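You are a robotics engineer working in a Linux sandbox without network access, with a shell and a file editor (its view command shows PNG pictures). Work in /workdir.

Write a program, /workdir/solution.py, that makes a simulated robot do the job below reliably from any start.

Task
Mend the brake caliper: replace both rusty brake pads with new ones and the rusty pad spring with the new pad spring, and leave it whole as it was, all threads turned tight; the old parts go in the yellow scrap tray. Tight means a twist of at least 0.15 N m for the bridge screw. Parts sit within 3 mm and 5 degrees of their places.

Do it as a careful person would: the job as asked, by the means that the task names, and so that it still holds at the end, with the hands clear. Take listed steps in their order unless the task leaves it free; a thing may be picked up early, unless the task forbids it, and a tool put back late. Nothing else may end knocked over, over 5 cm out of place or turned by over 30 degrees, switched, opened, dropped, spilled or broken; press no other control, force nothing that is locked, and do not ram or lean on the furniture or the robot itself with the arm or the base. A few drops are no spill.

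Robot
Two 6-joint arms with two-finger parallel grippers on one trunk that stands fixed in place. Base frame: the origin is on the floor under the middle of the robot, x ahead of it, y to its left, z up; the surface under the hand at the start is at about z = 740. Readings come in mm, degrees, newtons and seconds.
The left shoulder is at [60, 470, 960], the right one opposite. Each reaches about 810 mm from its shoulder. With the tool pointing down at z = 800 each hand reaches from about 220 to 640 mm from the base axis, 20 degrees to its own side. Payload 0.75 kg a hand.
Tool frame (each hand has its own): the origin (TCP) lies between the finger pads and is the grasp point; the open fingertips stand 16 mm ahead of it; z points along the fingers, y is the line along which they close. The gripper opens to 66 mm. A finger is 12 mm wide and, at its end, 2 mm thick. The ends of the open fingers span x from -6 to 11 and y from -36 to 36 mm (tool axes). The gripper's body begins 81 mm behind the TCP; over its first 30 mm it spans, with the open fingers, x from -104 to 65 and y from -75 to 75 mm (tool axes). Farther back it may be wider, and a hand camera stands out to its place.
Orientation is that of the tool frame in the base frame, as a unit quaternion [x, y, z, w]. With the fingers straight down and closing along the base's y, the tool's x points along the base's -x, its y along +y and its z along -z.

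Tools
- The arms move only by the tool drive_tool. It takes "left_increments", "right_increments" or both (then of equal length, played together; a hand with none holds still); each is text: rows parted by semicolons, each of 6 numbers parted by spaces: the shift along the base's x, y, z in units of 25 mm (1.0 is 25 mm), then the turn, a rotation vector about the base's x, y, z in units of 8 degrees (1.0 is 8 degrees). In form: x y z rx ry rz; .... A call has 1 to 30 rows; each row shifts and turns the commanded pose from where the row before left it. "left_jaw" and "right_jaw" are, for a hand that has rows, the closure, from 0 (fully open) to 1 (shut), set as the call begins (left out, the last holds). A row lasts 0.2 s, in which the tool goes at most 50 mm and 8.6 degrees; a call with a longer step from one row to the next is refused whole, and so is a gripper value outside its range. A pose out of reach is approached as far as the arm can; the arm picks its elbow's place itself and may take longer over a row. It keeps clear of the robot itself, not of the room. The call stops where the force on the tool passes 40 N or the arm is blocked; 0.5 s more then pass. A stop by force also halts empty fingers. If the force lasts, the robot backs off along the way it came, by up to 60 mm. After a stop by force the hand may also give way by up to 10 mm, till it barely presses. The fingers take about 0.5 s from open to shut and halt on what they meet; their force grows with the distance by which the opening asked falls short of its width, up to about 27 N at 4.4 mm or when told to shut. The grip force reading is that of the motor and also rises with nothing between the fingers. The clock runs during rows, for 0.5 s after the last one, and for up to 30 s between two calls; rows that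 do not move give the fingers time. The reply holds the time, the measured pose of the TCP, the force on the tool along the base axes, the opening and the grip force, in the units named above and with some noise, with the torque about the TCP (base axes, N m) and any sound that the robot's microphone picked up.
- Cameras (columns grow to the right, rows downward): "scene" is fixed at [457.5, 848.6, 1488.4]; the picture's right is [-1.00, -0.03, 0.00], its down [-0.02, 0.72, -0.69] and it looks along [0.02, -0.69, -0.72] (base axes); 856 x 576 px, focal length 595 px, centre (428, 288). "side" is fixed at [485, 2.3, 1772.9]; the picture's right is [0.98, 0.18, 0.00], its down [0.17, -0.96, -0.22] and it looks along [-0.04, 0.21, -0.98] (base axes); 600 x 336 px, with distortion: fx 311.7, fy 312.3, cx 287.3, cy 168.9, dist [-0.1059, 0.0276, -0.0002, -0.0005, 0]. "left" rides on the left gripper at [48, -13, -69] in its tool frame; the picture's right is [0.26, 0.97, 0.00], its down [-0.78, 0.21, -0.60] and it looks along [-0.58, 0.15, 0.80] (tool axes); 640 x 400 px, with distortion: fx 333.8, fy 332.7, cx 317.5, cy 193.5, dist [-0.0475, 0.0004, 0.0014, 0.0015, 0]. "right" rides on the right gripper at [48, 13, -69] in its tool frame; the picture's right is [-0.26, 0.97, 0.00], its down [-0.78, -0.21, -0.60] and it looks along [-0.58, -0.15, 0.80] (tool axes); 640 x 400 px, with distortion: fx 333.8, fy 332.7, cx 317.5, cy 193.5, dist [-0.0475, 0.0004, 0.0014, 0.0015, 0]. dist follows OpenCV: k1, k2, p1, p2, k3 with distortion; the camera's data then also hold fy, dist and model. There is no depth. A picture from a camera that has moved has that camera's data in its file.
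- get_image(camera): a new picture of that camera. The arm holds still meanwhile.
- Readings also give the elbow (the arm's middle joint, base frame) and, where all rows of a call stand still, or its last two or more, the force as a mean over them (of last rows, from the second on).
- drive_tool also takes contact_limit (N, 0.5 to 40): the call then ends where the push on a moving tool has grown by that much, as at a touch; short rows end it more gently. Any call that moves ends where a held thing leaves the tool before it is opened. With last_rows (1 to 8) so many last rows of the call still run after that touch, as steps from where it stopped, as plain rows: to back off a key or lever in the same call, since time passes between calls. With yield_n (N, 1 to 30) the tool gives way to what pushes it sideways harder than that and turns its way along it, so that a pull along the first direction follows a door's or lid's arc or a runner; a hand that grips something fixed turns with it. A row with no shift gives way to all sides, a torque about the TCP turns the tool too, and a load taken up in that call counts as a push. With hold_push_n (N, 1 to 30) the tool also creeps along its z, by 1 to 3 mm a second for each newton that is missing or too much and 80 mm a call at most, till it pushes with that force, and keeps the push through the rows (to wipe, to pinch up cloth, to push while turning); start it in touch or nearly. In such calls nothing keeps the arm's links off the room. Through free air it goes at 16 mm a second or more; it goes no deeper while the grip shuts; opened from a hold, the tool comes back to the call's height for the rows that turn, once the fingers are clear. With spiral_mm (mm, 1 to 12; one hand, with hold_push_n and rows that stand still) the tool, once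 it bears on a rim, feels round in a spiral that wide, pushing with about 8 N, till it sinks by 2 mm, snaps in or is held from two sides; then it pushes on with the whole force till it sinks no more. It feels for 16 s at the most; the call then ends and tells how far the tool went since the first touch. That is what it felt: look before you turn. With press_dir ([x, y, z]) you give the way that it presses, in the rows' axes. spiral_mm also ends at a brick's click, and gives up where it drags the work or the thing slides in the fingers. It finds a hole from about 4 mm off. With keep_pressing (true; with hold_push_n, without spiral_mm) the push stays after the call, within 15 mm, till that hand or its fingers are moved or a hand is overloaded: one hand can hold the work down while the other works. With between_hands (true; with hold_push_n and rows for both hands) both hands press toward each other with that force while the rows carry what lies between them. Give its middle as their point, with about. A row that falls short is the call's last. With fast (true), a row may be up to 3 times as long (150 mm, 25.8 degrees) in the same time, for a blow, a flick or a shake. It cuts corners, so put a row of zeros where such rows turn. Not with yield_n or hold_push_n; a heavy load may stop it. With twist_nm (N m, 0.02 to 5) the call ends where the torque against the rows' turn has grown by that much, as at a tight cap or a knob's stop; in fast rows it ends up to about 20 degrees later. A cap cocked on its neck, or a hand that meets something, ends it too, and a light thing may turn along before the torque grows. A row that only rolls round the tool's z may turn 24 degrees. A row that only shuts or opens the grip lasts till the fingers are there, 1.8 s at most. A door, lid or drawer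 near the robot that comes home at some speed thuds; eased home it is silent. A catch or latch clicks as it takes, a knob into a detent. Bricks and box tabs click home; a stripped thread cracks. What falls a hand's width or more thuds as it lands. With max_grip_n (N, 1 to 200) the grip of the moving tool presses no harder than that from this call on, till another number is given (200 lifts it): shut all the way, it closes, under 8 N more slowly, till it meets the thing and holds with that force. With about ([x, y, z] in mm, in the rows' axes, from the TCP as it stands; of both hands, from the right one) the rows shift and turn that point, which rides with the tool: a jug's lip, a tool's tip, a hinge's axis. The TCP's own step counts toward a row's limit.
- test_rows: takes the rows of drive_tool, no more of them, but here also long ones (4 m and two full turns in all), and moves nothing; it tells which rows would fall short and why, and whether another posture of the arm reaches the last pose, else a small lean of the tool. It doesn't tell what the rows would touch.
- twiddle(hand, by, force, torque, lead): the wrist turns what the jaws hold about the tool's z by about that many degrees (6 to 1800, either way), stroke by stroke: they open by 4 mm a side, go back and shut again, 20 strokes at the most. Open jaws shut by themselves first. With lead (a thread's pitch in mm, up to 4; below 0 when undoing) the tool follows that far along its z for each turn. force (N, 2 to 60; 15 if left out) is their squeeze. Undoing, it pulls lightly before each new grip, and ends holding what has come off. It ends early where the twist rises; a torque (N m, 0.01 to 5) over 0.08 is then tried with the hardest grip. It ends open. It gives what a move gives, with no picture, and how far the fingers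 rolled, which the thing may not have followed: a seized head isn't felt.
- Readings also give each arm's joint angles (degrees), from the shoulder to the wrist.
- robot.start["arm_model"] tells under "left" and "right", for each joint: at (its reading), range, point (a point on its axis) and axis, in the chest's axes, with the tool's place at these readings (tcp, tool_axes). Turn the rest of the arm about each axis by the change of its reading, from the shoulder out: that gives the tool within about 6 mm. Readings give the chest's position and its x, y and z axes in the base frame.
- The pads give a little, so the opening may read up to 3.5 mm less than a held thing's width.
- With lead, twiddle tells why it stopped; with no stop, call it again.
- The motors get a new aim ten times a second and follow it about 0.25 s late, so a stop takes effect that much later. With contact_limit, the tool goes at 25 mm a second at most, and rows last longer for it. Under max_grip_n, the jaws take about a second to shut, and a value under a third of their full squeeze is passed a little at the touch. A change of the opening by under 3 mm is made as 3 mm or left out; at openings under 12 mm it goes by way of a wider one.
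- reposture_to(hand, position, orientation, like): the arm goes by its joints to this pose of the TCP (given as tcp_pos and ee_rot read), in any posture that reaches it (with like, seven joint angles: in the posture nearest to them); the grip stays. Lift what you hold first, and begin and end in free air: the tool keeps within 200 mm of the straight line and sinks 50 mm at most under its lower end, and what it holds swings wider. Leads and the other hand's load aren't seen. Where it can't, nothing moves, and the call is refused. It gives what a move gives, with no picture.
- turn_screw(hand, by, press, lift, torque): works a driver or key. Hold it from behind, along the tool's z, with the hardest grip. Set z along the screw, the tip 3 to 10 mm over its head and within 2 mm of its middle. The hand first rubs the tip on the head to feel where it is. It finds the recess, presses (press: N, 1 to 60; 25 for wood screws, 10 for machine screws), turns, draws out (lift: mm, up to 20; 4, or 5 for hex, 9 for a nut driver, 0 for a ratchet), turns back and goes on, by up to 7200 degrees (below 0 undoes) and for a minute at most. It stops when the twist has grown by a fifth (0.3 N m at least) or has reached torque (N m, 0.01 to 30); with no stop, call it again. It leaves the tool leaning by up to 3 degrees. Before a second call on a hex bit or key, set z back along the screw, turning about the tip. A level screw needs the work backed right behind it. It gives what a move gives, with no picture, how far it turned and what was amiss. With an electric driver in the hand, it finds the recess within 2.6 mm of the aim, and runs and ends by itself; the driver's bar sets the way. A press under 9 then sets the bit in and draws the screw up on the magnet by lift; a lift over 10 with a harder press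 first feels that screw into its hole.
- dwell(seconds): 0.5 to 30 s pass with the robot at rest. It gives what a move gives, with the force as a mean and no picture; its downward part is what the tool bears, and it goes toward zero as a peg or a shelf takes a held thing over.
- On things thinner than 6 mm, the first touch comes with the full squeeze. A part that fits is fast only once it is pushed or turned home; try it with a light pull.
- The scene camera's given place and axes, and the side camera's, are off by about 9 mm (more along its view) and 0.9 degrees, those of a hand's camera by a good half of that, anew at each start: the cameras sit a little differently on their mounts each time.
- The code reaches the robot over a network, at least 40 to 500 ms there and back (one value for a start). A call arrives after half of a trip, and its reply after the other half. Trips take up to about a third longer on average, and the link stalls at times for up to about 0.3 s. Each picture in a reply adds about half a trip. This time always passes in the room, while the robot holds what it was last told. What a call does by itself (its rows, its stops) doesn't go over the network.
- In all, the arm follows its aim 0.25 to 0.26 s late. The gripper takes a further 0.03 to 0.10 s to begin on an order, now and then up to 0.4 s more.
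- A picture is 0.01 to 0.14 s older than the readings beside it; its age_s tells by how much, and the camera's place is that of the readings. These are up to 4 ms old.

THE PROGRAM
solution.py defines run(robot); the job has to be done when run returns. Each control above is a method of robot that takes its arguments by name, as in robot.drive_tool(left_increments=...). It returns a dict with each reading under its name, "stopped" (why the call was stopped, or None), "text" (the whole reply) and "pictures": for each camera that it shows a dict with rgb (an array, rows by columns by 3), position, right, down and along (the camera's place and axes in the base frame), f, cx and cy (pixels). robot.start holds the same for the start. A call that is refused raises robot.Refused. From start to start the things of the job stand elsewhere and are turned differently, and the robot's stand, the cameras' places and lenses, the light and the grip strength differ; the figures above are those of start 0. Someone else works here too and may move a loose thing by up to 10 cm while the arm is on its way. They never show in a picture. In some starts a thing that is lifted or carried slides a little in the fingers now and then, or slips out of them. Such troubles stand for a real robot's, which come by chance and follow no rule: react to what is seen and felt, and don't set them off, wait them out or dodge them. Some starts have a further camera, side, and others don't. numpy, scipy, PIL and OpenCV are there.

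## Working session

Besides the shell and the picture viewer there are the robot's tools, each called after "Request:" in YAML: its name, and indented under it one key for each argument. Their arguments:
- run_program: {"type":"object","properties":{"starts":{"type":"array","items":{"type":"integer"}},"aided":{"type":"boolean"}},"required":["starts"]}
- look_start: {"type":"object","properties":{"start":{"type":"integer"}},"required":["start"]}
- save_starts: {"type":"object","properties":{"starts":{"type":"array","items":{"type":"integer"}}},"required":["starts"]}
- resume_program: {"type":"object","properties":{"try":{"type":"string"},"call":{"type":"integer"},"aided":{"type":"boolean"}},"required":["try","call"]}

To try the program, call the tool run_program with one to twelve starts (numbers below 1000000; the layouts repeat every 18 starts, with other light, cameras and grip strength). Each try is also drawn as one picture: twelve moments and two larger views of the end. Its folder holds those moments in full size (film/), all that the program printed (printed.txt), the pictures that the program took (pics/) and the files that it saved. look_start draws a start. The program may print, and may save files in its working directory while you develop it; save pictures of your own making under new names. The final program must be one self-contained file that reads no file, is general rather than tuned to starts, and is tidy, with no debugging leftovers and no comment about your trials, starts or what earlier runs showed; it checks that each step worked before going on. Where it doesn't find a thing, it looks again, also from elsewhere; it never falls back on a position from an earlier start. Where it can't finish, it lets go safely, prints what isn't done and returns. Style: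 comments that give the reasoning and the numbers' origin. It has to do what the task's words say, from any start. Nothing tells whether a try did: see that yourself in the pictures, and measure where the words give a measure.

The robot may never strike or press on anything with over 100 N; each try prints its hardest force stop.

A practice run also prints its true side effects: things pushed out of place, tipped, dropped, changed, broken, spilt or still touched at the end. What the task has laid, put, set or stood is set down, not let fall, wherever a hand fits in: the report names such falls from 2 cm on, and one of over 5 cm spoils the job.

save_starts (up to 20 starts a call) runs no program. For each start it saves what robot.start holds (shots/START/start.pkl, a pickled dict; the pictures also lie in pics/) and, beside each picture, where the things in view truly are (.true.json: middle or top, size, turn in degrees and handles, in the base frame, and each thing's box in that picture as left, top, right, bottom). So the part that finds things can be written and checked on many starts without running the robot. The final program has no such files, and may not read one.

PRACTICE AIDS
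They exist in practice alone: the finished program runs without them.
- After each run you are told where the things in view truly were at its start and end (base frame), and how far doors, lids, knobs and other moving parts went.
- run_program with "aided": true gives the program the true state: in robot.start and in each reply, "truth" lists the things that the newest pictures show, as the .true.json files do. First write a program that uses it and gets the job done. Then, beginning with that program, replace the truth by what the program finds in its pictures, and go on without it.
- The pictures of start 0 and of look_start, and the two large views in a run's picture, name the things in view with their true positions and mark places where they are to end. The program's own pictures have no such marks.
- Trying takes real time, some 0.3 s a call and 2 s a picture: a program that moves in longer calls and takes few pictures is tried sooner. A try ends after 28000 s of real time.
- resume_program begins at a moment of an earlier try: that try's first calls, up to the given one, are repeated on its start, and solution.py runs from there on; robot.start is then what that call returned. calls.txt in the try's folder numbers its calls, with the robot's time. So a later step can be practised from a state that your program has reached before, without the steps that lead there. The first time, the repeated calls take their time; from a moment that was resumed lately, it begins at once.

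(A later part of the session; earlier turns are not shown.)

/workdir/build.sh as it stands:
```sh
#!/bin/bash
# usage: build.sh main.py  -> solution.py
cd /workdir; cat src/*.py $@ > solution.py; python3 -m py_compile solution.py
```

```bash
cd /workdir && cat src/h_hand.py
```

```text
# ---------------------------------------------------------------------------------------------
# Picking parts up and setting them down.
# ---------------------------------------------------------------------------------------------

# The tool's pose in the part's axes, the opening it reads, the opening to come with, an added
# cost if the grip is a makeshift, and how much of the hand's usual margin it gives up.
Grip = namedtuple("Grip", "pose width opening extra slack", defaults=[0])


def pinches(point, axis, width, play, extra=0., slant=0):
    """Grips from above that close along an axis at a point of a part, at every lean about it.

    A fingertip that leans, or slants to the other one's side, reaches lower with one corner, so
    it grips higher."""
    grips = []
    for closing in (axis, -axis):
        for lean in range(-45, 46, 5):
            along = turn(closing * lean) @ -EZ
            axes = turn(np.cross(axis, EZ) * slant) @ np.array([np.cross(closing, along), closing, along]).T
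            tips = np.add(point, EZ * (4 * abs(axes[2, 0]) + .4 * (width + play) * abs(axes[2, 1])))
            grips.append(Grip(pose(tips - axes @ TIP, axes), width, width + play, extra))
    return grips


def all_round(points, axis, width, play, extra, depths=(5, 3, 1.5, 0, -1), step=10):
    """Grips along an axis that come from any side; the farther past a point they reach, the better."""
    grips = []
    for along in turn(np.outer(range(0, 360, step), axis)) @ np.roll(axis, 1):
        for closing in (axis, -axis):
            axes = np.array([np.cross(closing, along), closing, along]).T
            grips += [Grip(pose(point + depth * along - axes @ TIP, axes), width, width + play,
                           extra + (depths[0] - depth) / 3) for point in points for depth in depths]
    return grips


def askew(grips, up):
    """The grips that come from above; square ones also turned about the vertical and slanted to one side."""
    varied = []
    for grip in (each for each in grips if each.pose[:3, 2] @ up < -.5):
        tips, side = carry(grip.pose, TIP), np.cross(up, grip.pose[:3, 1])
        varied += [grip] if abs(grip.pose[:3, 1]).max() < .999 else [
            Grip(shifted(turned(turned(grip.pose, side * slant, tips), up * skew, tips),
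                         up * .4 * grip.opening * np.radians(abs(slant))),
                 grip.width, grip.opening + abs(skew) / 5, grip.extra + 1 + abs(skew) / 10 + abs(slant) / 4)
            for skew in (0, -20, 20) for slant in (0, -12, 12)]
    return varied


def squared(tool):
    """A tool's pose in a part's axes once the fingers have shut and turned the part square to them."""
    closing = tool[:3, 1]
    axis = np.sign(closing) * (abs(closing) == abs(closing).max())
    return turned(tool, np.degrees(np.arcsin(np.cross(closing, axis))), carry(tool, TIP))


def blindness(place, grips):
    """A cost for grips that lean so far to the camera's side that it sees a part only edge-on."""
    low = -np.array([place[2, :3] @ grip.pose[:3, 0] for grip in grips])
    return np.where(low < .73, 10 * (low - .5).clip(0), np.inf)


def stance(shape, rotation):
    """The shape on the bench in this attitude."""
    return pose((0, 0, BENCH - (shape.corners @ rotation[2]).min()), rotation)


class Part(Thing):
    """A thing to be carried. `draw` is how far it has to rise to be out of the caliper.

    `makeshifts` are grips good enough to fetch it out of a corner or to set it up after a fall.
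    `tilts` are turns in which it may be put down if upright cannot be done, with their cost."""

    def __init__(self, name, shape, paint, period, draw, grips, makeshifts, tilts=()):
        self.stances = [(stance(shape, rotation), cost) for rotation, cost in ((np.eye(3), 0), *tilts)]
        super().__init__(name, shape, paint, resting(self.stances[0][0][2, 3] - BENCH, period))
        self.grips, self.makeshifts, self.draw = grips, makeshifts, draw
        self.flats = [rest for rest, _ in self.stances if max(abs(rest[2, :3])) > .999]     # the stable ones
        self.surface = np.vstack([shape.spots[::2], shape.skin(800)[0]])
        self.misses = []        # poses of the tool in which the fingers did not get hold of it
        self.niches = []        # bases, and poses in them, that hold it closely
        self.dropped = False    # whether it has been lifted and not set down since

    def admits(self, grip):
        """Whether the open hand gets to a grip without touching the part itself."""
        hand, points = hand_shape(round(grip.opening)), carry(inv(grip.pose), self.surface)
        return all(hand.clearance(points + EZ * back).min() > 1 for back in (0, 12, 30))

    def drawbacks(self, grips):
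        """A cost for grips that hide the part where it lies, or are much like one that has failed there."""
        tools = self.place() @ np.array([grip.pose for grip in grips])
        return blindness(self.place(), grips) + sum(
            3 * ((norm((tools - miss)[:, :3, 3], axis=1) < 10) & (abs(tools[:, :3, 1] @ miss[:3, 1]) > .96)
                 & (tools[:, :3, 2] @ miss[:3, 2] > .96)) for miss in self.misses)


def held_doubt(local, mm, degrees, twist=.4):
    """The doubt about a held part: between flat fingers it can slide and swing, but hardly twist."""
    to_part = np.kron(np.eye(2), local[:3, :3].T) @ lever(local[:3, 3] - TIP)
    return to_part @ spread((mm, .25, mm), (twist, degrees, twist)) @ to_part.T


class Handler(Mover):
    RELAY = 5.      # what setting a part down on the way and gripping it anew counts, in strain

    def strains(self, grips, places, lift):
        """For each arm, place and grip: the worst strain of coming, gripping and lifting."""
        tools = places[:, None] @ np.array([grip.pose for grip in grips])
        worst = [np.max([arm.strain(tools), arm.strain(raised(tools, lift)), arm.strain(backed(tools, 40))], axis=0)
                 for arm in self.arms]
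        return np.array(worst) + [grip.extra for grip in grips]

    def clear(self, part, place, grip, others=None, berth=0.):
        """Whether there is room for the hand to come and to shut; a makeshift grip does with half the margin."""
        others = self.scenery(without=self.riders(part)) if others is None else others
        margin = (3.5 if grip.extra else 7) - grip.slack
        return all(self.room(backed(place @ grip.pose, back), gap, others, margin, berth) > 0
                   for back, gap in ((0, grip.opening), (40, grip.opening), (20, grip.opening), (0, grip.width)))

    def clear_of_bench(self, part, rest, grip, drop=.5):
        return self.clear(part, shifted(rest, (450, 0, drop)), grip, [])

    def taking(self, part, grips):
        """For each arm and grip, the cost of taking the part from where it is."""
        here = part.place()
        costs = self.strains(grips, here[None], self.lift_of(part)) + part.drawbacks(grips)
        costs[..., [not (np.isfinite(costs[..., g]).any() and self.clear(part, here, grip))
                    for g, grip in enumerate(grips)]] = np.inf
        return costs

    def any_grips(self, part, grips=None):
        """Whatever grips work where the part lies, the best one from each side."""
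        grips, here, chosen = grips or [*part.grips, *part.makeshifts], part.place(), {}
        costs = self.strains(grips, here[None], self.lift_of(part)).min(0)[0] + part.drawbacks(grips)
        for grip in (grips[g] for g in np.argsort(costs)[:np.isfinite(costs).sum()]):
            side = tuple(grip.pose[:3, :3].round(1).ravel())
            if side not in chosen and len(chosen) < 60 and part.admits(grip) and self.clear(part, here, grip):
                chosen[side] = grip
        return list(chosen.values())

    def righting_grips(self, part, rest):
        """For a part lying on the bench: a few grips by which it can be set up, leaning least."""
        grips, ups = part.makeshifts, [up for up, _ in part.stances if up[2, 2] > .1]
        drops = -(np.array([rest, *ups])[:, None] @ np.array([grip.pose for grip in grips]))[..., 2, 2]
        leans = np.degrees(np.arccos(drops.clip(-1, 1)))
        costs = ((leans[0] ** 2 + leans[1:] ** 2) / 500 + [grip.extra for grip in grips] + blindness(rest, grips)
                 + np.where((leans[0] < 55) & (leans[1:] < 65), 0, np.inf))
        chosen = {}
        for u, g in zip(*np.unravel_index(np.argsort(costs, axis=None)[:np.isfinite(costs).sum()], costs.shape)):
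            side, grip = tuple(grips[g].pose[:3, :3].round(1).ravel()), grips[g]
            if len(chosen) < 4 and side not in chosen and all(
                    self.clear_of_bench(part, each, grip) for each in (rest, ups[u])) and part.admits(grip):
                chosen[side] = grip
        return list(chosen.values())

    def bench_places(self, part, rest=None):
        """Poses on bare bench that leave 20 mm free all round the part, upright unless told.

        Farther out than x = 570 the arms aim badly."""
        rest = part.rests[0] if rest is None else rest
        xs, ys = np.arange(240, 700, 5.), np.arange(-540, 540, 5.)
        ground = lattice(xs, ys, [BENCH]).reshape(-1, 3)
        others = self.scenery(without=self.riders(part))
        free = np.min([self.gaps(ground + EZ * height, others) - height for height in (2, 14)], axis=0) > -.1
        for snag in self.snags:
            free &= norm((ground - snag)[:, :2], axis=1) > 50
        places = np.array([pose((x, y, 0), rot_z(yaw)) for x in range(320, 571, 25)
                           for y in range(-450, 451, 25) for yaw in range(0, 360, 20)]) @ rest
        points = places[:, :2, :3] @ part.shape.spots[::10].T + places[:, :2, 3:]
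        cells = np.int32((points[:, 0] - xs[0]) / 5), np.int32((points[:, 1] - ys[0]) / 5)
        for usable in (free & self.bare(ground), free):
            margin = 5 * cv2.distanceTransform(np.uint8(usable).reshape(len(xs), -1), cv2.DIST_L2, 3)
            fitting = margin[cells].min(1) > 20
            if fitting.sum() > 100:
                break
        return places[fitting]

    def plan(self, part, places, lift, care=1., extra=0.):
        """The cost of bringing a part to one of these places, and the arm and grip to begin with.

        The last item is None, or a pose on the bench where the part has to be gripped anew."""
        here, grips, rest = part.place(), part.grips, None
        if here[2, 2] < .9 and places[:, 2, 2].min() < .9:     # it lies on its side, and may stay so
            grips, rest = self.any_grips(part) or grips, max(part.flats, key=lambda flat: flat[2, :3] @ here[2, :3])
        take = self.taking(part, grips)
        leave = care * self.strains(grips, places, lift) + np.reshape(extra, (-1, 1))
        direct, index = cheapest(take + leave, lambda a, p, g: self.clear(part, places[p], grips[g]))
        best = (direct, self.arms[index[0]], grips[index[2]], None) if index else (np.inf, None, None, None)
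        if direct > self.RELAY + 1 and np.isfinite(take).any():
            finish = np.array([[cheapest(row[:, g], lambda p: self.clear(part, places[p], grip), 4)[0]
                                for g, grip in enumerate(grips)] for row in leave])
            spots = self.bench_places(part, rest)
            between = self.strains(grips, spots, 25) / 2
            legs = take + between, between + finish[:, None]
            way = norm(spots[:, :3, 3] - here[:3, 3], axis=1) + norm(spots[:, :3, 3] - places[0, :3, 3], axis=1)
            totals = sum(leg.min((0, 2)) for leg in legs) + way / 600 + self.RELAY

            # These totals leave out whether the hand has room, so they only bound the cost from below.
            for s in np.argsort(totals)[:80]:
                if totals[s] >= best[0] - .3:
                    break
                (first, index), (second, _) = (
                    cheapest(leg[:, s], lambda a, g: self.clear(part, spots[s], grips[g]), 12) for leg in legs)
                total = first + second + way[s] / 600 + self.RELAY
                if total < best[0]:
                    best = total, self.arms[index[0]], grips[index[1]], spots[s]
        return best

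    def plan_aside(self, part, grips, take, drop=.5):
        """The arm, grip and place by which a part best gets onto the bench near the caliper.

        A part that cannot be set upright yet is laid where a next grip can do that."""
        best = np.inf, None, None, None
        for rest, cost in part.stances:
            costs = take + [cost if self.clear_of_bench(part, rest, grip, drop) else np.inf for grip in grips]
            if costs.min() >= best[0]:
                continue
            places = self.bench_places(part, rest)
            extra = sum(norm(places[:, :3, 3] - thing.place()[:3, 3], axis=1) for thing in (part, self.caliper)) / 200
            onward = self.righting_grips(part, rest) if rest[2, 2] < .1 else None
            if onward == []:
                continue
            if onward:
                strains = self.strains(onward, places, 65).min(0)
                extra += strains.min(1) / 2

            @lru_cache(maxsize=None)
            def goes_on(p, berth):
                return not onward or self.clear(part, raised(places[p], .5), onward[strains[p].argmin()], berth=berth)

            costs = costs + self.strains(grips, places, 25) / 2 + extra[:, None]
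            # A tilted part gives way as it lands, and then the hand sinks up to 16 mm lower than planned.
            for berth, risk in ((16, 0), (6, 4)):
                total, index = cheapest(costs + risk, lambda a, p, g: goes_on(p, berth / 2) and self.clear(
                    part, raised(places[p], drop), grips[g], berth=berth), 2000)
                if index:
                    break
            if total < best[0]:
                best = total, self.arms[index[0]], grips[index[2]], places[index[1]]
        if np.isinf(best[0]):
            raise Trouble("no hand can put the %s on the bench" % part.name)
        return best[1:]

    def best_place(self, arm, places, lift, extra=0.):
        """Of these places, the one that suits the grip the hand has; the last 3 mm the part may drop."""
        part = arm.held
        costs = self.strains([arm.grip], places, lift)[self.arms.index(arm), :, 0] + extra
        _, index = cheapest(costs, lambda p: self.clear(part, raised(places[p], 3), arm.grip))
        if index is None:
            raise Trouble("the %s cannot be put in its place from this grip" % part.name)
        return places[index]

    def put_aside(self, arm):
        """Sets the held part on the bench. If it has to be left tilted, it topples and is looked for anew."""
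        part, take = arm.held, np.array([[[0 if each is arm else np.inf]] for each in self.arms])
        try:
            _, _, place = self.plan_aside(part, [arm.grip], take, 5)
        except Trouble:
            # It has swung too far in the fingers, so it is put down as it hangs from an upright hand.
            rest = stance(part.shape, DOWN @ arm.grip.pose[:3, :3].T)
            places = self.bench_places(part, raised(rest, max(0, BENCH - carry(rest @ arm.grip.pose, TIP)[2])))
            place = self.best_place(arm, places, 25, norm(places[:, :3, 3] - part.place()[:3, 3], axis=1) / 200)
        self.set_down(arm, None, place)
        if max(abs(place[2, :3])) < .999:
            self.forget(part)

    def bring_out(self, part):
        """Fetches a part out of a corner, or sets it up after a fall."""
        grips = self.any_grips(part)
        varied = [] if grips else askew([*part.grips, *part.makeshifts], part.place()[2, :3])
        # In a tight corner the hand gives up its margin, and at last brushes past: the arm yields to 1 N.
        for slack in (0, 3.5, 6.5):
            grips = grips or self.any_grips(part, [grip._replace(slack=slack) for grip in varied])
        if not grips:
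            raise Lost(part, "lies where no hand gets at it")
        take = self.taking(part, grips)
        try:
            arm, grip, _ = self.plan_aside(part, grips, take)
        except Trouble:
            a, _, g = np.unravel_index(take.argmin(), take.shape)
            arm, grip = self.arms[a], grips[g]
        self.pick(arm, part, grip)
        self.put_aside(arm)

    def lift_of(self, part):
        """How far a part has to rise to be free: the rack's slots are 16 mm deep, and a part that
        lies on its side may swing down."""
        return (part.draw if part.base is self.caliper else 30) + 35 * min(1, 1 - part.place()[2, 2])

    def sees(self, arm, part, ends=0.):
        """Corrects the belief from where the hand is now. Returns whether the part shows there."""
        picture = self.snap(arm)
        if part.base:
            self.learn(picture, arm, part.base)
        return self.learn(picture, arm, part, count=20, ends=ends)

    def grasp(self, arm, part, grip):
        """Brings the fingers to a part, looking on the way, and shuts them on it."""
        def tool(back=0):
            return backed(part.place() @ grip.pose, back)

        def check():
            # Someone may have moved it meanwhile, unless it is in the caliper.
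            if not self.sees(arm, part) and part.base is not self.caliper:
                raise Lost(part, "is not where it was")

        self.use(arm)
        arm.open_to(grip.opening)
        if arm.joints_for(tool(90)) is not None:
            self.travel(arm, tool(90))
            self.sees(arm, part)
        self.travel(arm, tool(40))
        check()
        for _ in range(3):
            if not arm.approach(tool(16), 6, 1.2, 2):
                part.misses.append(tool())
                arm.glide(tool(50))
                raise Lost(part, "is not as free as it seemed")
            check()
            arm.approach(tool(), 3, 1.5, 1, tries=2)
            if norm(arm.miss(tool())[:3]) < 3.5:    # else a finger has come down on top of something
                break
        arm.shut()
        if not -2.2 < arm.gap - grip.width < (.6 * (grip.opening - grip.width) if grip.extra else 3):
            part.misses.append(tool())
            arm.open_to(grip.opening)
            arm.glide(backed(arm.place(), 40))
            raise Lost(part, "was not between the fingers")
        # Shutting centres the part and squares it to the fingers; in their plane it stays put.
        slid = change_between(inv(grip.pose), part.on(arm), TIP) * (1, 0, 1, 0, 1, 0)
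        local, crooked = motion(slid, TIP) @ inv(squared(grip.pose)), grip.extra > 0
        self.put(part, arm, local, held_doubt(local, 1, 1.2 + 3 * crooked, .4 + 3 * crooked))
        arm.held, arm.grip = part, grip._replace(pose=inv(local), extra=1, slack=0)
        part.doubted, part.dropped = False, True

    def pick(self, arm, part, grip):
        lift, base = self.lift_of(part), part.base
        self.grasp(arm, part, grip)
        gripped, local = arm.place(), part.on(base) if base else part.place()
        # A pad may cant and wedge in its slot; lifting in stages keeps the pull under about 20 N.
        for height in np.linspace(0, lift, int(lift / 40) + 2)[1:]:
            stopped = arm.glide(raised(gripped, height), 4) or arm.miss(raised(gripped, height))[2] > 20
            if stopped:
                break
        else:
            arm.settle(raised(gripped, lift), 4, 4, tries=3)
        if stopped or arm.miss(raised(gripped, lift))[2] > 6:
            part.misses.append(gripped)
            arm.lower(gripped)
            self.release(arm, base, local, spread(1.5, 2))
            raise Stuck("the %s does not come free" % part.name)
        self.check_hold(arm)

    def check_hold(self, arm, over=None):
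        """Makes sure the part is still held, and sees how it sits now; it creeps in any grip."""
        part = arm.held
        if arm.gap < arm.grip.width / 2:
            raise Lost(part, "slipped out of the fingers")
        picture = self.snap(arm)
        if over:
            self.learn(picture, arm, over)
        self.widen(part, held_doubt(part.on(arm), 1, 1, .2))
        if not self.learn(picture, arm, part, count=15, share=.7):
            self.refit(picture, arm)
        arm.grip = arm.grip._replace(pose=inv(part.on(arm)))
        return picture

    def refit(self, picture, arm):
        """Finds the held part after it has slid, or swung about the line between the fingertips."""
        part, tool = arm.held, arm.place()
        others, trials, least = self.scenery(arm, self.riders(part)), [], 20
        axes, was = np.kron(np.eye(2), tool[:3, :3]), part.on(arm)
        for swing, slide, twist in ((0, 3.5, .5), (0, 12, .5), *((angle, 3.5, 5) for angle in range(-90, 91, 15))):
            result = fit(picture, arm.camera(), [(part.shape, tool @ turned(was, EY * swing, TIP))], others,
                         axes @ spread((slide, .5, 3.5), (twist, 7, twist)) @ axes.T, carry(tool, TIP), search=True)
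            if result.good(least, .6, .3):
                trials.append((result.share - 5 / result.count - abs(swing) / 900, twist,
                               inv(tool) @ result.step @ tool @ turned(was, EY * swing, TIP)))
                if result.good(40, .8):
                    break
            if twist < 1:   # steel mirrors what is near it, so a poor fit alone does not prove a swing
                least = max(least, .8 * result.count)
        if trials:
            _, twist, local = max(trials, key=lambda trial: trial[0])
            self.put(part, arm, local, held_doubt(local, 1, 1.5, min(twist, 1.5)))
            self.learn(picture, arm, part, count=15)

    def carrying(self, arm, place):
        """The tool's pose that brings the held part to a place."""
        return place @ inv(arm.held.on(arm))

    def release(self, arm, base, local, doubt):
        part, arm.held = arm.held, None
        part.dropped = False
        self.put(part, base, local, doubt)
        arm.follow([arm.joints])    # takes the push off, lest the hand jump as it opens
        arm.open_to(arm.grip.opening)
        arm.glide(backed(arm.place(), 20), 4)
        arm.glide(backed(arm.place(), 20), 6)

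    def bring_over(self, arm, place, height):
        """Carries the held part to a height over a place, or by as much higher as it may swing down."""
        part, tool = arm.held, self.carrying(arm, raised(place, height))
        droop = carry(raised(place, height), part.shape.corners)[:, 2].min() - carry(tool, swung(arm, tool))[:, 2].min()
        higher = raised(tool, max(droop, 0))
        self.travel(arm, tool if arm.joints_for(higher) is None else higher)

    def set_down(self, arm, base, local):
        """Stands the held part on the bench or on a base, feeling for the surface."""
        def place():
            return base.place() @ local if base else local

        def tool(height):
            return self.carrying(arm, raised(place(), height))

        grip = arm.grip
        self.bring_over(arm, place(), 25)
        self.check_hold(arm, base)
        if angle_between(grip.pose[:3, 2], arm.grip.pose[:3, 2]) > 8:
            self.best_place(arm, place()[None], 25)     # it has swung; is there still room for the hand?
        wary = len(self.snags) < 4
        if arm.approach(tool(10), 4, 3, 2.5, tries=3) or not wary:
            for depth in (4, 8, 12, 16):
                arm.glide(tool(-depth), 2.5, touching=True)
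                if -arm.miss(tool(-depth))[2] > 3.5:
                    break
        stacks = base is not None and abs(local[2, 2]) < .1     # a flat pad may rest on other scrap
        if wary and -arm.miss(tool(0))[2] > (20 if stacks else 7):
            self.snags.append(place()[:3, 3])
            arm.rise(40)
            raise Trouble("the %s met something above its place" % arm.held.name)
        reached = level(arm.held.on(base) if base else arm.held.place(), [local])
        self.release(arm, base, reached, upright_doubt(reached, 2, 2))
```

```bash
cd /workdir && sed -n 268,290p src/j_job.py; cat src/g_move.py
```

```text
        self.put(self.bridge, self.caliper, local, spread(3, 4))
        if not sum(self.inspect(self.bridge, 200, bearing) for bearing in (-50, 50)):
            raise Lost(self.bridge, "does not show on its screw")

    def swing_bridge(self, goals, extra=0.):
        """Lifts the bridge and swings it to whichever of these angles suits an arm best. Returns that arm."""
        bridge, start = self.bridge, yaw_of(self.bridge.on(self.caliper))
        arcs = [np.linspace(start, goal, int(abs(goal - start) / 4) + 2) for goal in goals]
        places = [self.caliper.place() @ np.array([*map(hinged_aloft, arc), hinged_at_rest(arc[-1])]) for arc in arcs]
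        costs = np.array([self.strains(bridge.grips, each, 0).max(1) + len(each) / 25 for each in places])
        costs += self.taking(bridge, bridge.grips)[:, 0] / 2 + np.reshape(extra, (-1, 1, 1))
        _, index = cheapest(costs, lambda k, a, g: self.clear(bridge, places[k][-1], bridge.grips[g]))
        if index is None:
            raise Lost(bridge, "lies where no hand can swing it")
        arc, arm, grip = arcs[index[0]], self.arms[index[1]], bridge.grips[index[2]]
        self.put(self.far_screw, bridge, raised(SCREW_SEATS[1], -DECK), SURE)
        self.grasp(arm, bridge, grip)
        tools = [self.carrying(arm, self.caliper.place() @ hinged_aloft(angle)) for angle in arc]
        for press in (1, 3, 5):
            arm.glide(raised(tools[0], press), 2, touching=True)
            if arm.miss(tools[0])[2] < 1:
                break
        self.bridge_stuck = arm.miss(tools[0])[2] > 3.5


# ---------------------------------------------------------------------------------------------
# Getting about without touching anything, and looking at things.
# ---------------------------------------------------------------------------------------------

STAND = (stand_shape(), pose((0, 0, BENCH)))
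# Bench points to look at in turn when a thing has to be searched for all over.
LOOKOUTS = [(x, y) for x in (400, 600) for y in (-130, 130, -390, 390)]


def cheapest(costs, allowed, most=300):
    """The lowest finite cost in an array whose index passes a test, and that index."""
    for flat in np.argsort(costs, axis=None)[:most]:
        index = np.unravel_index(flat, costs.shape)
        if np.isfinite(costs[index]) and allowed(*index):
            return costs[index], index
    return np.inf, None


def leaning(arm, point, lean, yaw):
    """The fingertips at a point, the hand leaning back toward its shoulder, then turned about it."""
    out = unit((point - arm.shoulder) * (1, 1, 0))
    axes = turn(np.cross(out, EZ) * lean) @ rot_z(np.degrees(np.arctan2(out[1], out[0]))) @ DOWN
    return turned(pose(point - axes @ TIP, axes), EZ * yaw, point)


def swung(arm, tool):
    """The held part's corners in the hand's axes, half way and all the way to hanging straight down.

    Between two fingertips, a part that is held by one end may swing at any time."""
    local, shape = arm.held.on(arm), arm.held.shape
    (x, _, z), (down_x, _, down_z) = carry(local, shape.middle) - TIP, -tool[2, :3]
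    angle = np.degrees(np.arctan2(z * down_x - x * down_z, x * down_x + z * down_z)) * (np.hypot(x, z) > 15)
    return np.vstack([carry(turned(local, EY * angle * share, TIP), shape.corners) for share in (.5, 1)])


class Mover(Cell):
    def __init__(self, robot, things):
        super().__init__(robot, things)
        self.busy, self.album, self.snags, self.bumps, self.searches = None, [], [], 0, 0
        self.floor = BENCH + 120    # until all is found the hands stay above everything on the bench

    def gaps(self, points, obstacles, berth=0.):
        """How far each point is from the bench, or from a berth round the stand and the obstacles (60 at most)."""
        gaps = np.minimum(points[:, 2] - self.floor, 60.)
        for shape, place in (STAND, *obstacles):
            local = carry(inv(place), points)
            near = norm(local - shape.middle, axis=1) < shape.radius + 60
            if near.any():
                gaps[near] = np.minimum(gaps[near], shape.clearance(local[near]) - berth)
        return gaps

    def room(self, tool, gap, obstacles, margin=0., berth=0.):
        """The least distance between the hand and anything else.

        It is counted beyond a margin, which shrinks to nothing toward the fingertips."""
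        hand = hand_shape(round(gap))
        points = np.vstack([hand.corners, hand.spots[::5]])
        margins = margin * np.clip((TIP[2] - points[:, 2] - 8) / 35, 0, 1)
        least = (self.gaps(carry(tool, points), obstacles, berth) - margins).min()
        for shape, place in obstacles:
            corners = carry(inv(tool) @ place, shape.corners[::3])
            corners = corners[corners[:, 2] < -50]
            least = min(least, hand.clearance(corners).min(initial=60) - margin - berth)
        return least

    def use(self, arm):
        """Only one arm is over the bench at a time."""
        if self.busy not in (None, arm):
            self.go(self.busy, PARKED)
        self.busy = arm

    def way(self, arm, goal):
        """Joints along as low an arch to a goal as the things in between allow; None if none does."""
        load = self.riders(arm.held) if arm.held else []
        obstacles = self.scenery(without=load)
        cargo = np.vstack([[TIP], *(carry(thing.on(arm), thing.shape.corners) for thing in load),
                           *(swung(arm, arm.place(q)) for q in (arm.joints, goal) if load)])

        def room(q):
            tool = arm.place(q)
            return min(self.room(tool, arm.gap, obstacles), self.gaps(carry(tool, cargo), obstacles).min())

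        start, pace = arm.joints, 4 if load else 6
        needed, best = min(20, room(start) - 3, room(goal) - 3), (-np.inf,)
        for lift in (0, 4, 8, 13, 20, 30)[min(2 * self.bumps, 4):]:
            high = hoisted(start, lift), hoisted(goal, lift)
            path = sweep(start, high[0], 3) + sweep(*high, pace) + sweep(high[1], goal, 3)
            best = max(best, (min(room(q) for q in path), -lift, path if lift else path[1:-1]))
            if best[0] >= needed:
                break
        return best[2] if best[0] >= min(needed, 6) and room(start) > 1 else None

    def go(self, arm, goal):
        """Goes to joint angles; a hand that is hemmed in first rises straight up."""
        for _ in range(4):
            path = self.way(arm, goal)
            if path:
                stopped = arm.follow(path)
                if stopped:
                    self.bumps += "force" in stopped    # something unknown is about, so later arches go higher
                    self.snags.append(carry(arm.place(), TIP))
                    arm.rise(40)
                    raise Trouble("the %s arm was stopped on its way: %s" % (arm.side, stopped))
                return
            arm.rise(30)
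        raise Trouble("the %s arm has no free way" % arm.side)

    def travel(self, arm, tool):
        self.use(arm)
        self.go(arm, arm.path_through([tool])[0])

    def view(self, point, distance, bearing=0, arms=None):
        """Takes a hand to where its camera sees a point from about this bearing, unhidden.

        Returns that arm, or None if there is no such place."""
        arms = arms or [arm for arm in self.arms if arm.held] or self.arms
        obstacles = self.scenery(without=[arm.held for arm in self.arms])
        rolls, leans = np.arange(-140, 141, 20), (0, 12, 24, 36)
        # The fingers fill the picture's lower half, so the point is put 12 degrees above its middle.
        sight = distance * unit(np.array([.05, -.22, 1]))

        def viewpoint(arm, lean, roll):
            axes = pose(rotation=leaning(arm, point, lean, 0)[:3, :3] @ rot_z(-roll))
            return shifted(axes, point - carry(arm.camera(axes), sight))

        def allowed(a, *index):
            tool = tools[(a, *index)]
            hidden = first_hit(arms[a].camera(tool), sight[None], obstacles)[0][0] < 1 - 45 / distance
            return not hidden and self.room(tool, arms[a].gap, obstacles) > (60 if arms[a].held else 25) - 1

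        tools = np.array([[[viewpoint(arm, lean, roll) for roll in rolls] for lean in leans] for arm in arms])
        costs = np.array([arm.strain(each) / 3 + 2 * (arm is not self.busy) for arm, each in zip(arms, tools)])
        _, index = cheapest(costs + ((rolls - bearing) / 35) ** 2, allowed)
        if index is None:
            return None
        arm = arms[index[0]]
        self.travel(arm, tools[index])
        return arm

    def inspect(self, thing, distance, bearing=0, arms=None, along=()):
        """Looks at a thing with a hand's camera. Returns what learn() does."""
        top = np.r_[thing.place()[:2, 3], carry(thing.place(), thing.shape.corners)[:, 2].max()]
        for farther in (1, 1.25, 1.55):
            arm = self.view(top, distance * farther, bearing, arms)
            if arm:
                break
        else:
            return 0.
        picture = self.snap(arm)
        seen = self.learn(picture, arm, thing, along)
        if distance >= 200 and not arm.held:
            self.album.append((picture.paint[GREY] - picture.paint[STEEL] > .6, picture.lens, arm.camera()))
        return seen

    def lookouts(self, last):
        """Pictures to search in, with the camera's pose, what may hide things, and the error (mm)."""
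        if last is not None:
            for bearing in (-60, 60):
                yield from self.lookout(last, 300, bearing)
        for name in sorted(set(self.casts) - {"left", "right"}):
            if self.busy and not self.busy.held:
                self.go(self.busy, PARKED)
            picture = self.picture(name)
            yield picture, picture.given, [STAND, *self.scenery()], 20
        for bearing in (0, 80, -80):
            for spot in LOOKOUTS:
                yield from self.lookout(spot, 380, bearing)

    def top_at(self, spot):
        """The point over a spot on the bench that is level with the known things around it."""
        column = np.r_[spot[:2], BENCH] + np.outer(np.arange(0, 150, 5), EZ)
        near = [shape.clearance(carry(inv(place), column)) < 20 for shape, place in self.scenery()]
        return column[max([0, *(np.flatnonzero(np.any(near, axis=0)) - 3)])]

    def lookout(self, spot, distance, bearing):
        arm = self.view(self.top_at(spot), distance, bearing)
        if arm:
            picture = self.snap(arm)
            yield picture, arm.camera(), [STAND, *self.scenery(arm)], 15

    def find(self, thing, tries=30):
        """Searches the bench for an upright thing, with what sits in it, and confirms it from nearer by."""
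        fitted = [part for part in self.things if part.base is thing]
        whole = joined((thing.shape, np.eye(4)), *((part.shape, part.local) for part in fitted))
        for picture, camera, others, error in islice(self.lookouts(thing.last), tries):
            found = [place for _, place in hunt(picture, camera, whole, thing.paint, thing.rests, others)
                     if all(shape.clearance(carry(inv(other) @ place, whole.spots[::5])).min() > -error / 3
                            for shape, other in self.scenery())]
            for place in found[:1]:
                self.put(thing, None, level(place, thing.rests), upright_doubt(place, error, 3))
                if self.inspect(thing, 200 + 1.2 * whole.radius, along=fitted):
                    return True
                self.put(thing, None, None, SURE)
        return False

    def witnesses(self, point):
        """Three pictures of the surroundings of a point, from above anything that may have fallen there."""
        if self.busy:
            self.busy.rise(BENCH + 190 - self.busy.place()[2, 3])
        floor, self.floor, witnesses = self.floor, BENCH + 150, []
        self.searches += 1      # each search looks from other sides than the one before
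        try:
            for bearing in np.array([0, -100, 100]) + wrapped(27 * self.searches, 70):
                arm = self.view(np.maximum(self.top_at(point), (-np.inf, -np.inf, BENCH + 30)), 330, bearing)
                if arm:
                    arm.open_to(FULL_GAP)
                    picture = self.snap(arm)
                    for thing in self.things:
                        if thing.known() and not thing.base and thing.shape.radius > 70:
                            self.learn(picture, arm, thing, count=50, share=.75)
                    witnesses.append(Witness(picture, arm.camera(), [STAND, *self.scenery(arm)]))
        finally:
            self.floor = floor
        return witnesses

    def leads(self, part):
        """Points to look for a part at: where it was last, then wherever its paint shows near there."""
        tried = [part.last]
        yield part.last
        for picture, camera, others, _ in self.lookouts(part.last):
            for point in patches(picture, camera, part.paint, BENCH + 10, 30, picture.uncovered(camera, others))[:2]:
                apart = [norm((point - other)[:2]) for other in tried]
                if min(apart) > 40 and apart[0] < 420 and within_reach(point):
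                    tried.append(point)
                    yield point

    def whereabouts(self, part, near):
        """Poses, any side up, in which a part may lie near a point; the likeliest first."""
        witnesses, others, found = self.witnesses(near), self.scenery(), []
        # A pose in a close slot is hard to hit on by chance, so each slot is tried as it is.
        niches = [base.place() @ local for base, local in part.niches if base.known()]
        scores = [presence(witnesses, part.shape, part.paint, niche) for niche in niches]
        slotted = [niches[np.argmax(scores)]] if max(scores) > .5 else []

        def gaps(points):
            return self.gaps(points, others)

        def judged(views, guess):
            worth, place = confirmed(views, part.shape, *guess)
            gap = gaps(carry(place, part.shape.spots)).min()    # it neither floats nor lies deep in anything
            return worth * (gap < 9) * (1 if gap > -5 else .3), place

        for point in clusters(witnesses, part.paint, near, gaps)[:4] if witnesses else []:
            # Off to one side the fingers hide much, so the likeliest spot gets pictures of its own.
            aside = not found and norm((point - near)[:2]) > 90
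            views = (aside and self.witnesses(point)) or witnesses
            found.append(max((judged(views, guess) for guess in likeliest(views, part.shape, point, gaps)),
                             key=lambda entry: entry[0], default=(0, None)))
        return slotted + [place for worth, place in sorted(found, key=lambda entry: -entry[0]) if worth > 0]

    def bare(self, points):
        """For each point, whether some earlier picture showed plain bench there."""
        seen = np.zeros(len(points), bool)
        for grey, lens, camera in self.album:
            local = carry(inv(camera), points)
            pixels = lens.pixels(local)
            shown = lens.shows(pixels) & (local[:, 2] > 50)
            seen[shown] |= grey[tuple(np.int32(pixels[shown].T[::-1]))]
        return seen


def resting(height, period):
    return [pose((0, 0, BENCH + height), rot_z(yaw)) for yaw in range(0, period, 15)]


def level(place, rests):
    """The resting pose nearest to a fitted one, at its spot and heading."""
    rest = max(rests, key=lambda each: each[2, :3] @ place[2, :3])
    return pose(np.r_[place[:2, 3], rest[2, 3]], rot_z(yaw_of(place @ inv(rest))) @ rest[:3, :3])


def upright_doubt(place, mm, degrees):
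    """The doubt about a thing on the bench, in its own axes, whichever of its sides is up."""
    axes = np.kron(np.eye(2), place[:3, :3])
    return axes.T @ standing(mm, degrees) @ axes
```

```bash
cd /workdir && cat src/e_arm.py src/i_screw.py
```

```text
# ---------------------------------------------------------------------------------------------
# The arms. Joint angles here: azimuth, upper arm from upright, elbow bend, forearm roll, wrist
# bend, tool roll. All zero is the arm stretched straight up.
# ---------------------------------------------------------------------------------------------

DOWN = np.diag([-1., 1, -1])        # fingers straight down, closing along the base's y
TIP = np.array([3., 0, 16])         # between the fingertips, in the tool's axes
FULL_GAP = 66.
# The ranges of robot.start["arm_model"] in these angles, less a margin for sag. The elbow keeps
# 17 degrees of bend, since a stretched arm cannot correct its reach.
LOWEST = np.array([-170, -85, 17, -165, 12, -168.])
HIGHEST = np.array([170, 80.3, 160, 165, 121, 168.])
# Half of the band in which each joint's friction holds it still, from reversing small steps.
FRICTION = np.array([.15, .8, .42, .15, .2, .15])
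# Where the middle of that band lies, since the arm sags, and by how much this may differ.
SAG, SAG_RANGE = np.array([[0, -.8, -.55, 0, 0, 0], [.3, .9, .8, .4, .5, .4]])
PARKED = np.array([0, -20, 115, 0, 85, 0.])
STILL = "0 0 0 0 0 0"


class Trouble(Exception):
    """A step did not work."""


class Stuck(Trouble):
    """A part does not follow a light pull."""


class Lost(Trouble):
    """A thing is not where it was believed to be."""

    def __init__(self, thing, how):
        super().__init__("the %s %s" % (thing.name, how))
        self.thing = thing


def sweep(start, goal, pace):
    """Joints along the even way from start to goal; a pace of 6 is about 50 mm a row."""
    count = int(abs(goal - start) @ (1.2, 1.2, 1, 1, 1, .8) / pace) + 1
    return [start + (goal - start) * (k + 1) / count for k in range(count)]


def hoisted(q, angle):
    """Raising the upper arm lifts the hand by about 7 mm a degree; the wrist makes up for its tilt."""
    return np.clip(q + (0, -angle, 0, 0, angle, 0), LOWEST, HIGHEST)


class Arm:
    """One arm: its kinematics, its calibration and moves that land where they are meant to."""

    def __init__(self, robot, side):
        self.robot, self.side = robot, side
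        model = robot.start["arm_model"][side]
        points = np.array(model["point"])
        self.shoulder = points[1] + np.round(robot.start["chest position"])
        self.links = [norm(b - a) for a, b in
                      ((points[1], points[3]), (points[3], points[5]), (points[5], model["tcp"]))]
        self.sag, self.held, self.adrift, self.touching, self.rows_played = SAG, None, True, False, 0
        self.base = self.grip = None
        self.joints = self.aim = self.inverse(self.reading(robot.start))
        self.note(robot.start)
        self.mount = inv(self.reading(robot.start)) @ camera_pose(robot.start["pictures"][side])
        # Joint offsets (6), shoulder shift (3), sag of shoulder and elbow (2), camera mount (6),
        # and what is left over near the posture of the last picture (6).
        self.errors, self.seen_at = np.zeros(23), self.joints

    def reading(self, reply):
        return pose(reply[self.side + "_tcp_pos"],
                    Rotation.from_quat(reply[self.side + "_ee_rot"]).as_matrix())

    def chain(self, q):
        """Elbow, wrist and the tool's pose, as the motors would report them."""
        base = rot_z(q[0])
        upper, fore = base @ rot_y(q[1]), base @ rot_y(q[1] + q[2])
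        tool = fore @ rot_z(q[3]) @ rot_y(q[4]) @ rot_z(q[5])
        elbow = self.shoulder + self.links[0] * upper[:, 2]
        wrist = elbow + self.links[1] * fore[:, 2]
        return elbow, wrist, pose(wrist + self.links[2] * tool[:, 2], tool)

    def forward(self, q):
        return self.chain(q)[2]

    def inverse(self, tools):
        """Joints for one or many reported poses, elbow up; beyond reach it comes out straight."""
        upper, fore, hand = self.links
        wrist = tools[..., :3, 3] - hand * tools[..., :3, 2] - self.shoulder
        far = norm(wrist, axis=-1)
        rise, inner, bend = np.arccos(np.clip(
            [wrist[..., 2] / far, (far ** 2 + upper ** 2 - fore ** 2) / (2 * upper * far),
             (far ** 2 - upper ** 2 - fore ** 2) / (2 * upper * fore)], -1, 1))
        azimuth, pitch = np.arctan2(wrist[..., 1], wrist[..., 0]), rise - inner + bend
        ca, sa, cp, sp = np.cos(azimuth), np.sin(azimuth), np.cos(pitch), np.sin(pitch)
        forearm = np.array([[ca * cp, sa * cp, -sp], [-sa, ca, 0 * ca], [ca * sp, sa * sp, cp]])
        m = np.einsum("ij...,...jk->ik...", forearm, tools[..., :3, :3])
        return np.degrees(np.stack([azimuth, rise - inner, bend, np.arctan2(m[1, 2], m[0, 2]),
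                                    np.arccos(np.clip(m[2, 2], -1, 1)), np.arctan2(m[2, 1], -m[2, 0])], -1))

    def rough_joints(self, tools):
        return self.inverse(shifted(tools, -self.errors[6:9])) - self.errors[:6]

    def strain(self, tools):
        """How ill poses suit the arm: its aim scatters as it stretches and as the hand leans."""
        q = self.rough_joints(tools)
        lean = np.degrees(np.arccos(np.clip(-tools[..., 2, 2], -1, 1)))
        spare = np.minimum(q - LOWEST, HIGHEST - q).min(-1)
        cost = (np.clip(50 - q[..., 2], 0, None) / 11) ** 2 + (lean / 22) ** 2 + (q[..., 5] / 200) ** 2
        return np.where((spare > 3) & (lean < 68), cost + np.clip(7 - spare, 0, None) ** 2 / 4, np.inf)

    def nearness(self, q):
        return np.exp(-.5 * np.sum(((q - self.seen_at) / (15, 15, 25, 25, 25, 80)) ** 2))

    def place(self, q=None):
        """The true pose of the tool at these joint readings."""
        q, errors = self.joints if q is None else q, self.errors
        bent = q + errors[:6]
        bent[1:3] += errors[9:11] * (np.sin(np.radians([q[1], q[1] + q[2]])) - (.75, 1))
        tool = shifted(self.forward(bent), errors[6:9])
        return motion(errors[17:] * self.nearness(q), tool[:3, 3]) @ tool

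    def camera(self, tool=None):
        return (self.place() if tool is None else tool) @ motion(self.errors[11:17], TIP) @ self.mount

    def joints_for(self, tool):
        """The readings at which the tool truly has this pose; None if the arm cannot take it."""
        q = self.rough_joints(tool)
        for _ in range(2):
            q = self.inverse(tool @ inv(self.place(q)) @ self.forward(q))
        return q if np.all((q >= LOWEST) & (q <= HIGHEST)) else None

    def note(self, reply):
        self.reply = reply
        self.gap = reply[self.side + "_finger_gap"]
        self.joints = self.inverse(self.reading(reply))

    def anchor(self):
        """Rows are steps from the robot's own command; this sets that command to a known pose.

        A stop moves the command, and over many rows it creeps by some millimetres."""
        aim, self.rows_played = self.forward(self.aim), 0
        try:
            self.note(self.robot.reposture_to(
                hand=self.side, position=aim[:3, 3].tolist(), like=self.reply[self.side + "_joint angles"],
                orientation=Rotation.from_matrix(aim[:3, :3]).as_quat().tolist()))
            self.adrift = bool(self.reply["stopped"])
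        except self.robot.Refused:
            self.adrift = True

    def drive(self, aims, jaw=None, rest=0):
        """Plays joint aims, one a row. Returns the reason if the robot stopped the call."""
        if self.adrift or (self.rows_played > 36 and not self.touching):
            self.anchor()
        poses, rows = [self.forward(q) for q in (self.aim, *aims)], []
        for a, b in zip(poses, poses[1:]):
            row = change_between(a, b) / (25, 25, 25, 8, 8, 8)
            parts = int(max(norm(row[:3]) / 1.95, norm(row[3:]) / 1.07)) + 1
            rows += [" ".join("%.6f" % x for x in row / parts)] * parts
        rows += [STILL] * rest
        self.rows_played += len(rows)
        options = {} if jaw is None else {self.side + "_jaw": float(np.clip(jaw, 0, 1))}
        for first in range(0, len(rows), 30):
            options[self.side + "_increments"] = ";".join(rows[first:first + 30])
            try:
                reply = self.robot.drive_tool(**options)
            except self.robot.Refused as refusal:
                self.adrift = True
                raise Trouble("a move was refused: %s" % refusal) from refusal
            self.note(reply)
            stopped = reply["stopped"] or ("out of reach" in reply["text"] and "out of reach")
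            if stopped:
                self.aim = self.joints + self.sag
                self.anchor()
                if self.held and "left the tool" in stopped:
                    raise Lost(self.held, "slipped out of the fingers")
                return stopped
        if len(aims):
            self.aim = aims[-1]

    def follow(self, path, touching=False, rest=0):
        """Moves the joints along a path, the aims leading each joint by its sag and friction."""
        lead, band = self.aim - self.joints, 1.3 * FRICTION
        if not (self.touching or self.adrift):
            self.sag = np.clip(self.sag, lead - band, lead + band).clip(SAG - SAG_RANGE, SAG + SAG_RANGE)
        aims, slack, last = [], np.clip(lead - self.sag, -band, band), self.joints
        for q in path:
            step = q - last
            wanted = np.sign(step) * np.maximum(FRICTION, np.sign(step) * slack)
            slack = slack + (wanted - slack) * np.clip(abs(step) / .08, 0, 1)
            aims.append(q + self.sag + slack)
            last = q
        self.touching = touching
        return self.drive(aims, rest=rest)

    def path_through(self, poses):
        path = [self.joints_for(tool) for tool in poses]
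        if any(q is None for q in path):
            raise Trouble("the %s arm cannot reach %s" % (self.side, poses[-1][:3, 3].round()))
        return path

    def glide(self, target, pace=8., touching=False):
        """Goes straight to a pose, in rows of `pace` mm and at most half as many degrees."""
        start = self.place()
        change = change_between(start, target)
        count = int(max(norm(change[:3]), 2 * norm(change[3:])) / pace) + 1
        poses = [motion(change * (k + 1) / count, start[:3, 3]) @ start for k in range(count)]
        return self.follow(self.path_through(poses), touching)

    def miss(self, target, point=TIP):
        """How far a point of the tool is from where the target pose puts it, and the turn left."""
        tool = self.place()
        return change_between(tool, target, carry(tool, point))

    def settle(self, target, sideways=1., upright=1.5, point=TIP, tries=6):
        """Nudges the tool in free air until it is at the pose; friction leaves it short at first."""
        for _ in range(tries):
            miss, tool = self.miss(target, point), self.place()
            if norm(miss[:2]) < sideways and abs(miss[2]) < upright and norm(miss[3:]) < 1.2:
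                return True
            miss[3:] *= norm(miss[3:]) > 1
            if self.glide(motion(miss, carry(tool, point)) @ tool, 10):
                break
        return False

    def approach(self, target, pace, sideways, upright, tries=6):
        """Glides to a pose and settles there. Returns whether nothing was in the way."""
        if not self.glide(target, pace):
            self.settle(target, sideways, upright, tries=tries)
        return norm(self.miss(target)[:3]) < 7

    def lower(self, target, enough=1.5, point=TIP, presses=(1, 4, 7)):
        """Sinks to a pose against light contact, and tells how far above it the tool stays.

        The arm gives about 2 mm for each newton, so aiming 7 mm too deep is still a light push."""
        for press in presses:
            self.glide(raised(target, -press), 3, touching=True)
            high = -self.miss(target, point)[2]
            if high < enough:
                break
        return high

    def rise(self, height):
        """Goes straight up by so much; where it cannot, the upper arm lifts the hand in an arc."""
        target = raised(self.place(), height)
        if height > 5 and self.joints_for(target) is not None:
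            self.glide(target)
        elif height > 5:
            self.follow(sweep(self.joints, hoisted(self.joints, height / 7), 2))

    def open_to(self, gap):
        self.drive([], jaw=1 - gap / FULL_GAP, rest=2)

    def shut(self):
        self.drive([], jaw=1, rest=4)


# ---------------------------------------------------------------------------------------------
# Turning the screws. At the caliper the arms cannot stand the long hex key upright, but the top
# of each head is six-sided, and fingertips on its flats give about 0.2 N m before they slip.
# ---------------------------------------------------------------------------------------------

TIGHT = .15         # N m, from the task


class Spinner:
    """One hand at one screw, turning about the screw's axis stroke by stroke."""

    OPEN = 24.      # leaves 5 mm on each side of the head

    def __init__(self, job, screw):
        self.job, self.screw, self.flats = job, screw, None
        yaws, point = np.arange(-160, 161, 5), screw.place()[:3, 3] + EZ * 10
        choices = []
        for arm in job.arms:
            for lean in (0, 10, 15, 20, 25, 30, 35):
                tools = np.array([leaning(arm, point, lean, yaw) for yaw in yaws])
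                bad = yaws[np.isinf(arm.strain(tools)) | (arm.rough_joints(tools)[:, 2] < 26)]
                low, high = max([-165, *bad[bad <= 0]]) + 5, min([165, *bad[bad >= 0]]) - 5
                if high - low >= 60:
                    choices.append((high - low - 3 * lean, arm, lean, low, high))
        if not choices:
            raise Trouble("no hand can turn the " + screw.name)
        _, self.arm, self.lean, self.low, self.high = max(choices, key=lambda choice: choice[0])
        self.middle = (self.low + self.high) / 2
        job.use(self.arm)
        self.arm.open_to(self.OPEN)
        for yaw, back in ((self.low / 4, 70), (self.high / 4, 35)):
            self.yaw = yaw
            if self.arm.joints_for(backed(self.tool(yaw), back)) is not None:
                job.travel(self.arm, backed(self.tool(yaw), back))
                job.learn(job.snap(self.arm), self.arm, job.caliper, [job.bridge])

    def rise(self):
        """How far the head stands above its seat."""
        return self.screw.on(self.job.caliper)[2, 3] - HEAD_SEAT

    def tool(self, yaw, press=0):
        """A deep grip, just clear of the bridge, holds best; but the head's lowest 3 mm are round,
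        so for a hard twist the fingertips stay above them (`flats` then says by how much more)."""
        if self.flats is None:
            height = max(1.5, 2.3 + .04 * self.lean - self.rise())
        else:
            height = 4.4 + .03 * self.lean + self.flats
        return leaning(self.arm, self.screw.place()[:3, 3] + EZ * (height - press), self.lean, yaw)

    def swing(self, yaw, pace=7.5, press=0, touching=False):
        """Returns whether the hand got there unstopped."""
        yaws = np.linspace(self.yaw, yaw, int(abs(yaw - self.yaw) / pace) + 2)[1:]
        path = self.arm.path_through([self.tool(each, press) for each in yaws])
        stopped = self.arm.follow(path, touching, 2 * touching)
        self.yaw = yaws[norm(path - self.arm.joints, axis=1).argmin()] if stopped else yaw
        return not stopped

    def come_down(self):
        self.arm.approach(backed(self.tool(self.yaw), 12), 6, 1.5, 3, tries=3)
        self.arm.glide(self.tool(self.yaw), 3)

    def leave(self):
        self.arm.glide(backed(self.tool(self.yaw), 25), 5)

    def look(self):
        """Measures the head's height. Returns whether it stands upright about where believed."""
        picture = self.job.snap(self.arm)
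        self.job.learn(picture, self.arm, self.job.caliper, [self.job.bridge])
        self.job.widen(self.screw, spread((.1, .1, .7), .1))
        return self.job.learn(picture, self.arm, self.screw, count=12, share=.6)

    def holding(self):
        """The head reads 10.5 across its flats and 12 across its corners."""
        return 9.5 < self.arm.gap < 13.5

    def grip(self, yaw):
        if self.swing(yaw):
            self.arm.settle(self.tool(yaw), 1.5, 1)
            self.arm.shut()
        return self.holding()

    def let_go(self, held):
        """After a grip that missed or slid off, the hand finds the head anew."""
        self.arm.open_to(self.OPEN)
        if not held:
            self.leave()
            self.look()
            self.come_down()
        return held

    def turn(self, yaw, pace, press=0):
        return self.swing(yaw, pace, press, True) and self.holding()

    def hard_arc(self, attempt):
        """The ends of a slow stroke on the flats; its place and height change with each attempt."""
        self.flats = (0, -.6, .6)[attempt % 3]
        half = min(36, self.high - self.middle)
        middle = np.clip(self.middle + (0, 20, -20, 40)[attempt % 4], self.low + half, self.high - half)
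        return middle - half, middle + half

    def spin(self, sense, highest=np.inf):
        """Light strokes for about a turn, then a look at the head; sense 1 undoes."""
        self.flats, span = None, self.high - self.low
        first, last = (self.low, self.high)[::sense]
        for _ in range(int(np.ceil(300 / span))):
            if self.rise() > highest:
                break
            # The thread takes only under a light push; aiming 4 mm too deep gives about 2 N.
            press = 4 * (sense < 0 and self.rise() > SCREW_FREE - 1.2)
            if self.let_go(self.grip(first) and self.turn(last, 7.5, press)):
                rise = np.clip(self.rise() + sense * PITCH * span / 360, 0, SCREW_FREE)
                self.screw.local = raised(self.screw.local, rise - self.rise())
        self.swing(self.middle)
        self.look()

    def undo(self, wholly=True):
        """Turns the screw out of its thread, or only half way, so that the bridge can lift by 3 mm.

        The head's height may read 1 mm too great, so a screw that seems out gets two more turns."""
        if self.rise() > SCREW_FREE - 1.2 and not self.look():
            return None     # only a screw that has left its thread can lean
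        self.come_down()
        self.look()
        goal, turns_left = (SCREW_FREE - 1.2, 3) if wholly else (4, 1)
        for attempt in range(22):
            if self.rise() < 1.2:
                first, last = self.hard_arc(attempt)
                self.let_go(self.grip(first) and self.turn(last, 2.5))
            self.spin(1, np.inf if wholly else goal + .3)
            turns_left -= self.rise() > goal
            if not turns_left:
                return self.leave()
        raise Trouble("the %s does not come out of its thread" % self.screw.name)

    def centre(self):
        """A screw that came down on its bush's rim leans; a pinch from two sides rights it."""
        self.flats = 0
        self.arm.open_to(32)
        self.come_down()
        for _ in range(4):
            seen = 0
            for yaw in (self.middle - 45, self.middle + 45):
                self.grip(np.clip(yaw, self.low, self.high))
                self.arm.open_to(32)
                seen += self.look() > 0
            if seen == 2 and self.rise() < SCREW_FREE + 1.3:
                return self.leave()
        raise Trouble("the %s does not drop into its hole" % self.screw.name)

    def twists(self, yaws):
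        """Turns on in steps, and after each reads the twist about the screw off the wrist."""
        readings = []
        for yaw in yaws:
            if not self.swing(yaw, 3.1, touching=True) or self.arm.gap < 9.5:
                break
            moment = self.arm.reply[self.arm.side + "_moment"]
            readings.append(-self.arm.place()[:3, 2] @ moment / np.cos(np.radians(self.lean)))
        return readings

    def force_on(self, attempt):
        """Turns the head until the fingers ride over its corners. Returns the twist that took.

        A dry run with open fingers shows the wrist's own friction. The twist peaks briefly at
        each corner and single readings scatter by 0.03 N m, so two in a row are averaged."""
        last, first = self.hard_arc(attempt)
        self.swing(first)
        idle = self.twists(np.linspace(first, last, 7)[1:])
        loaded = self.twists(np.linspace(first, last, 13)[1:]) if self.grip(first) else []
        self.let_go(self.holding())
        if len(idle) < 6 or len(loaded) < 2:
            return 0.
        return np.convolve(loaded, (.5, .5), "valid").max() - np.mean(idle)

    def tighten(self):
        """Returns whether the twist was confirmed. Each hard stroke adds a little, so they go on
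        until three have read a quarter more than is asked, or a weak grip has had twelve."""
        self.come_down()
        self.look()
        twists = []
        for attempt in range(24):
            if max(twists, default=0) < TIGHT / 2:
                self.spin(-1)
            if self.rise() < 1:
                twists.append(self.force_on(attempt))
            if sum(twist >= 1.25 * TIGHT for twist in twists) == 3 or len(twists) == 12:
                self.leave()
                print("  the %s took up to %.2f N m" % (self.screw.name, max(twists)))
                return max(twists) >= TIGHT
        raise Trouble("the %s does not go down its thread" % self.screw.name)
```

```bash
cd /workdir && ./build.sh && wc -l solution.py && grep -n "truth\|pickle\|open(" solution.py | head; awk 'length>120' solution.py | wc -l
```

```text
2577 solution.py
2
```

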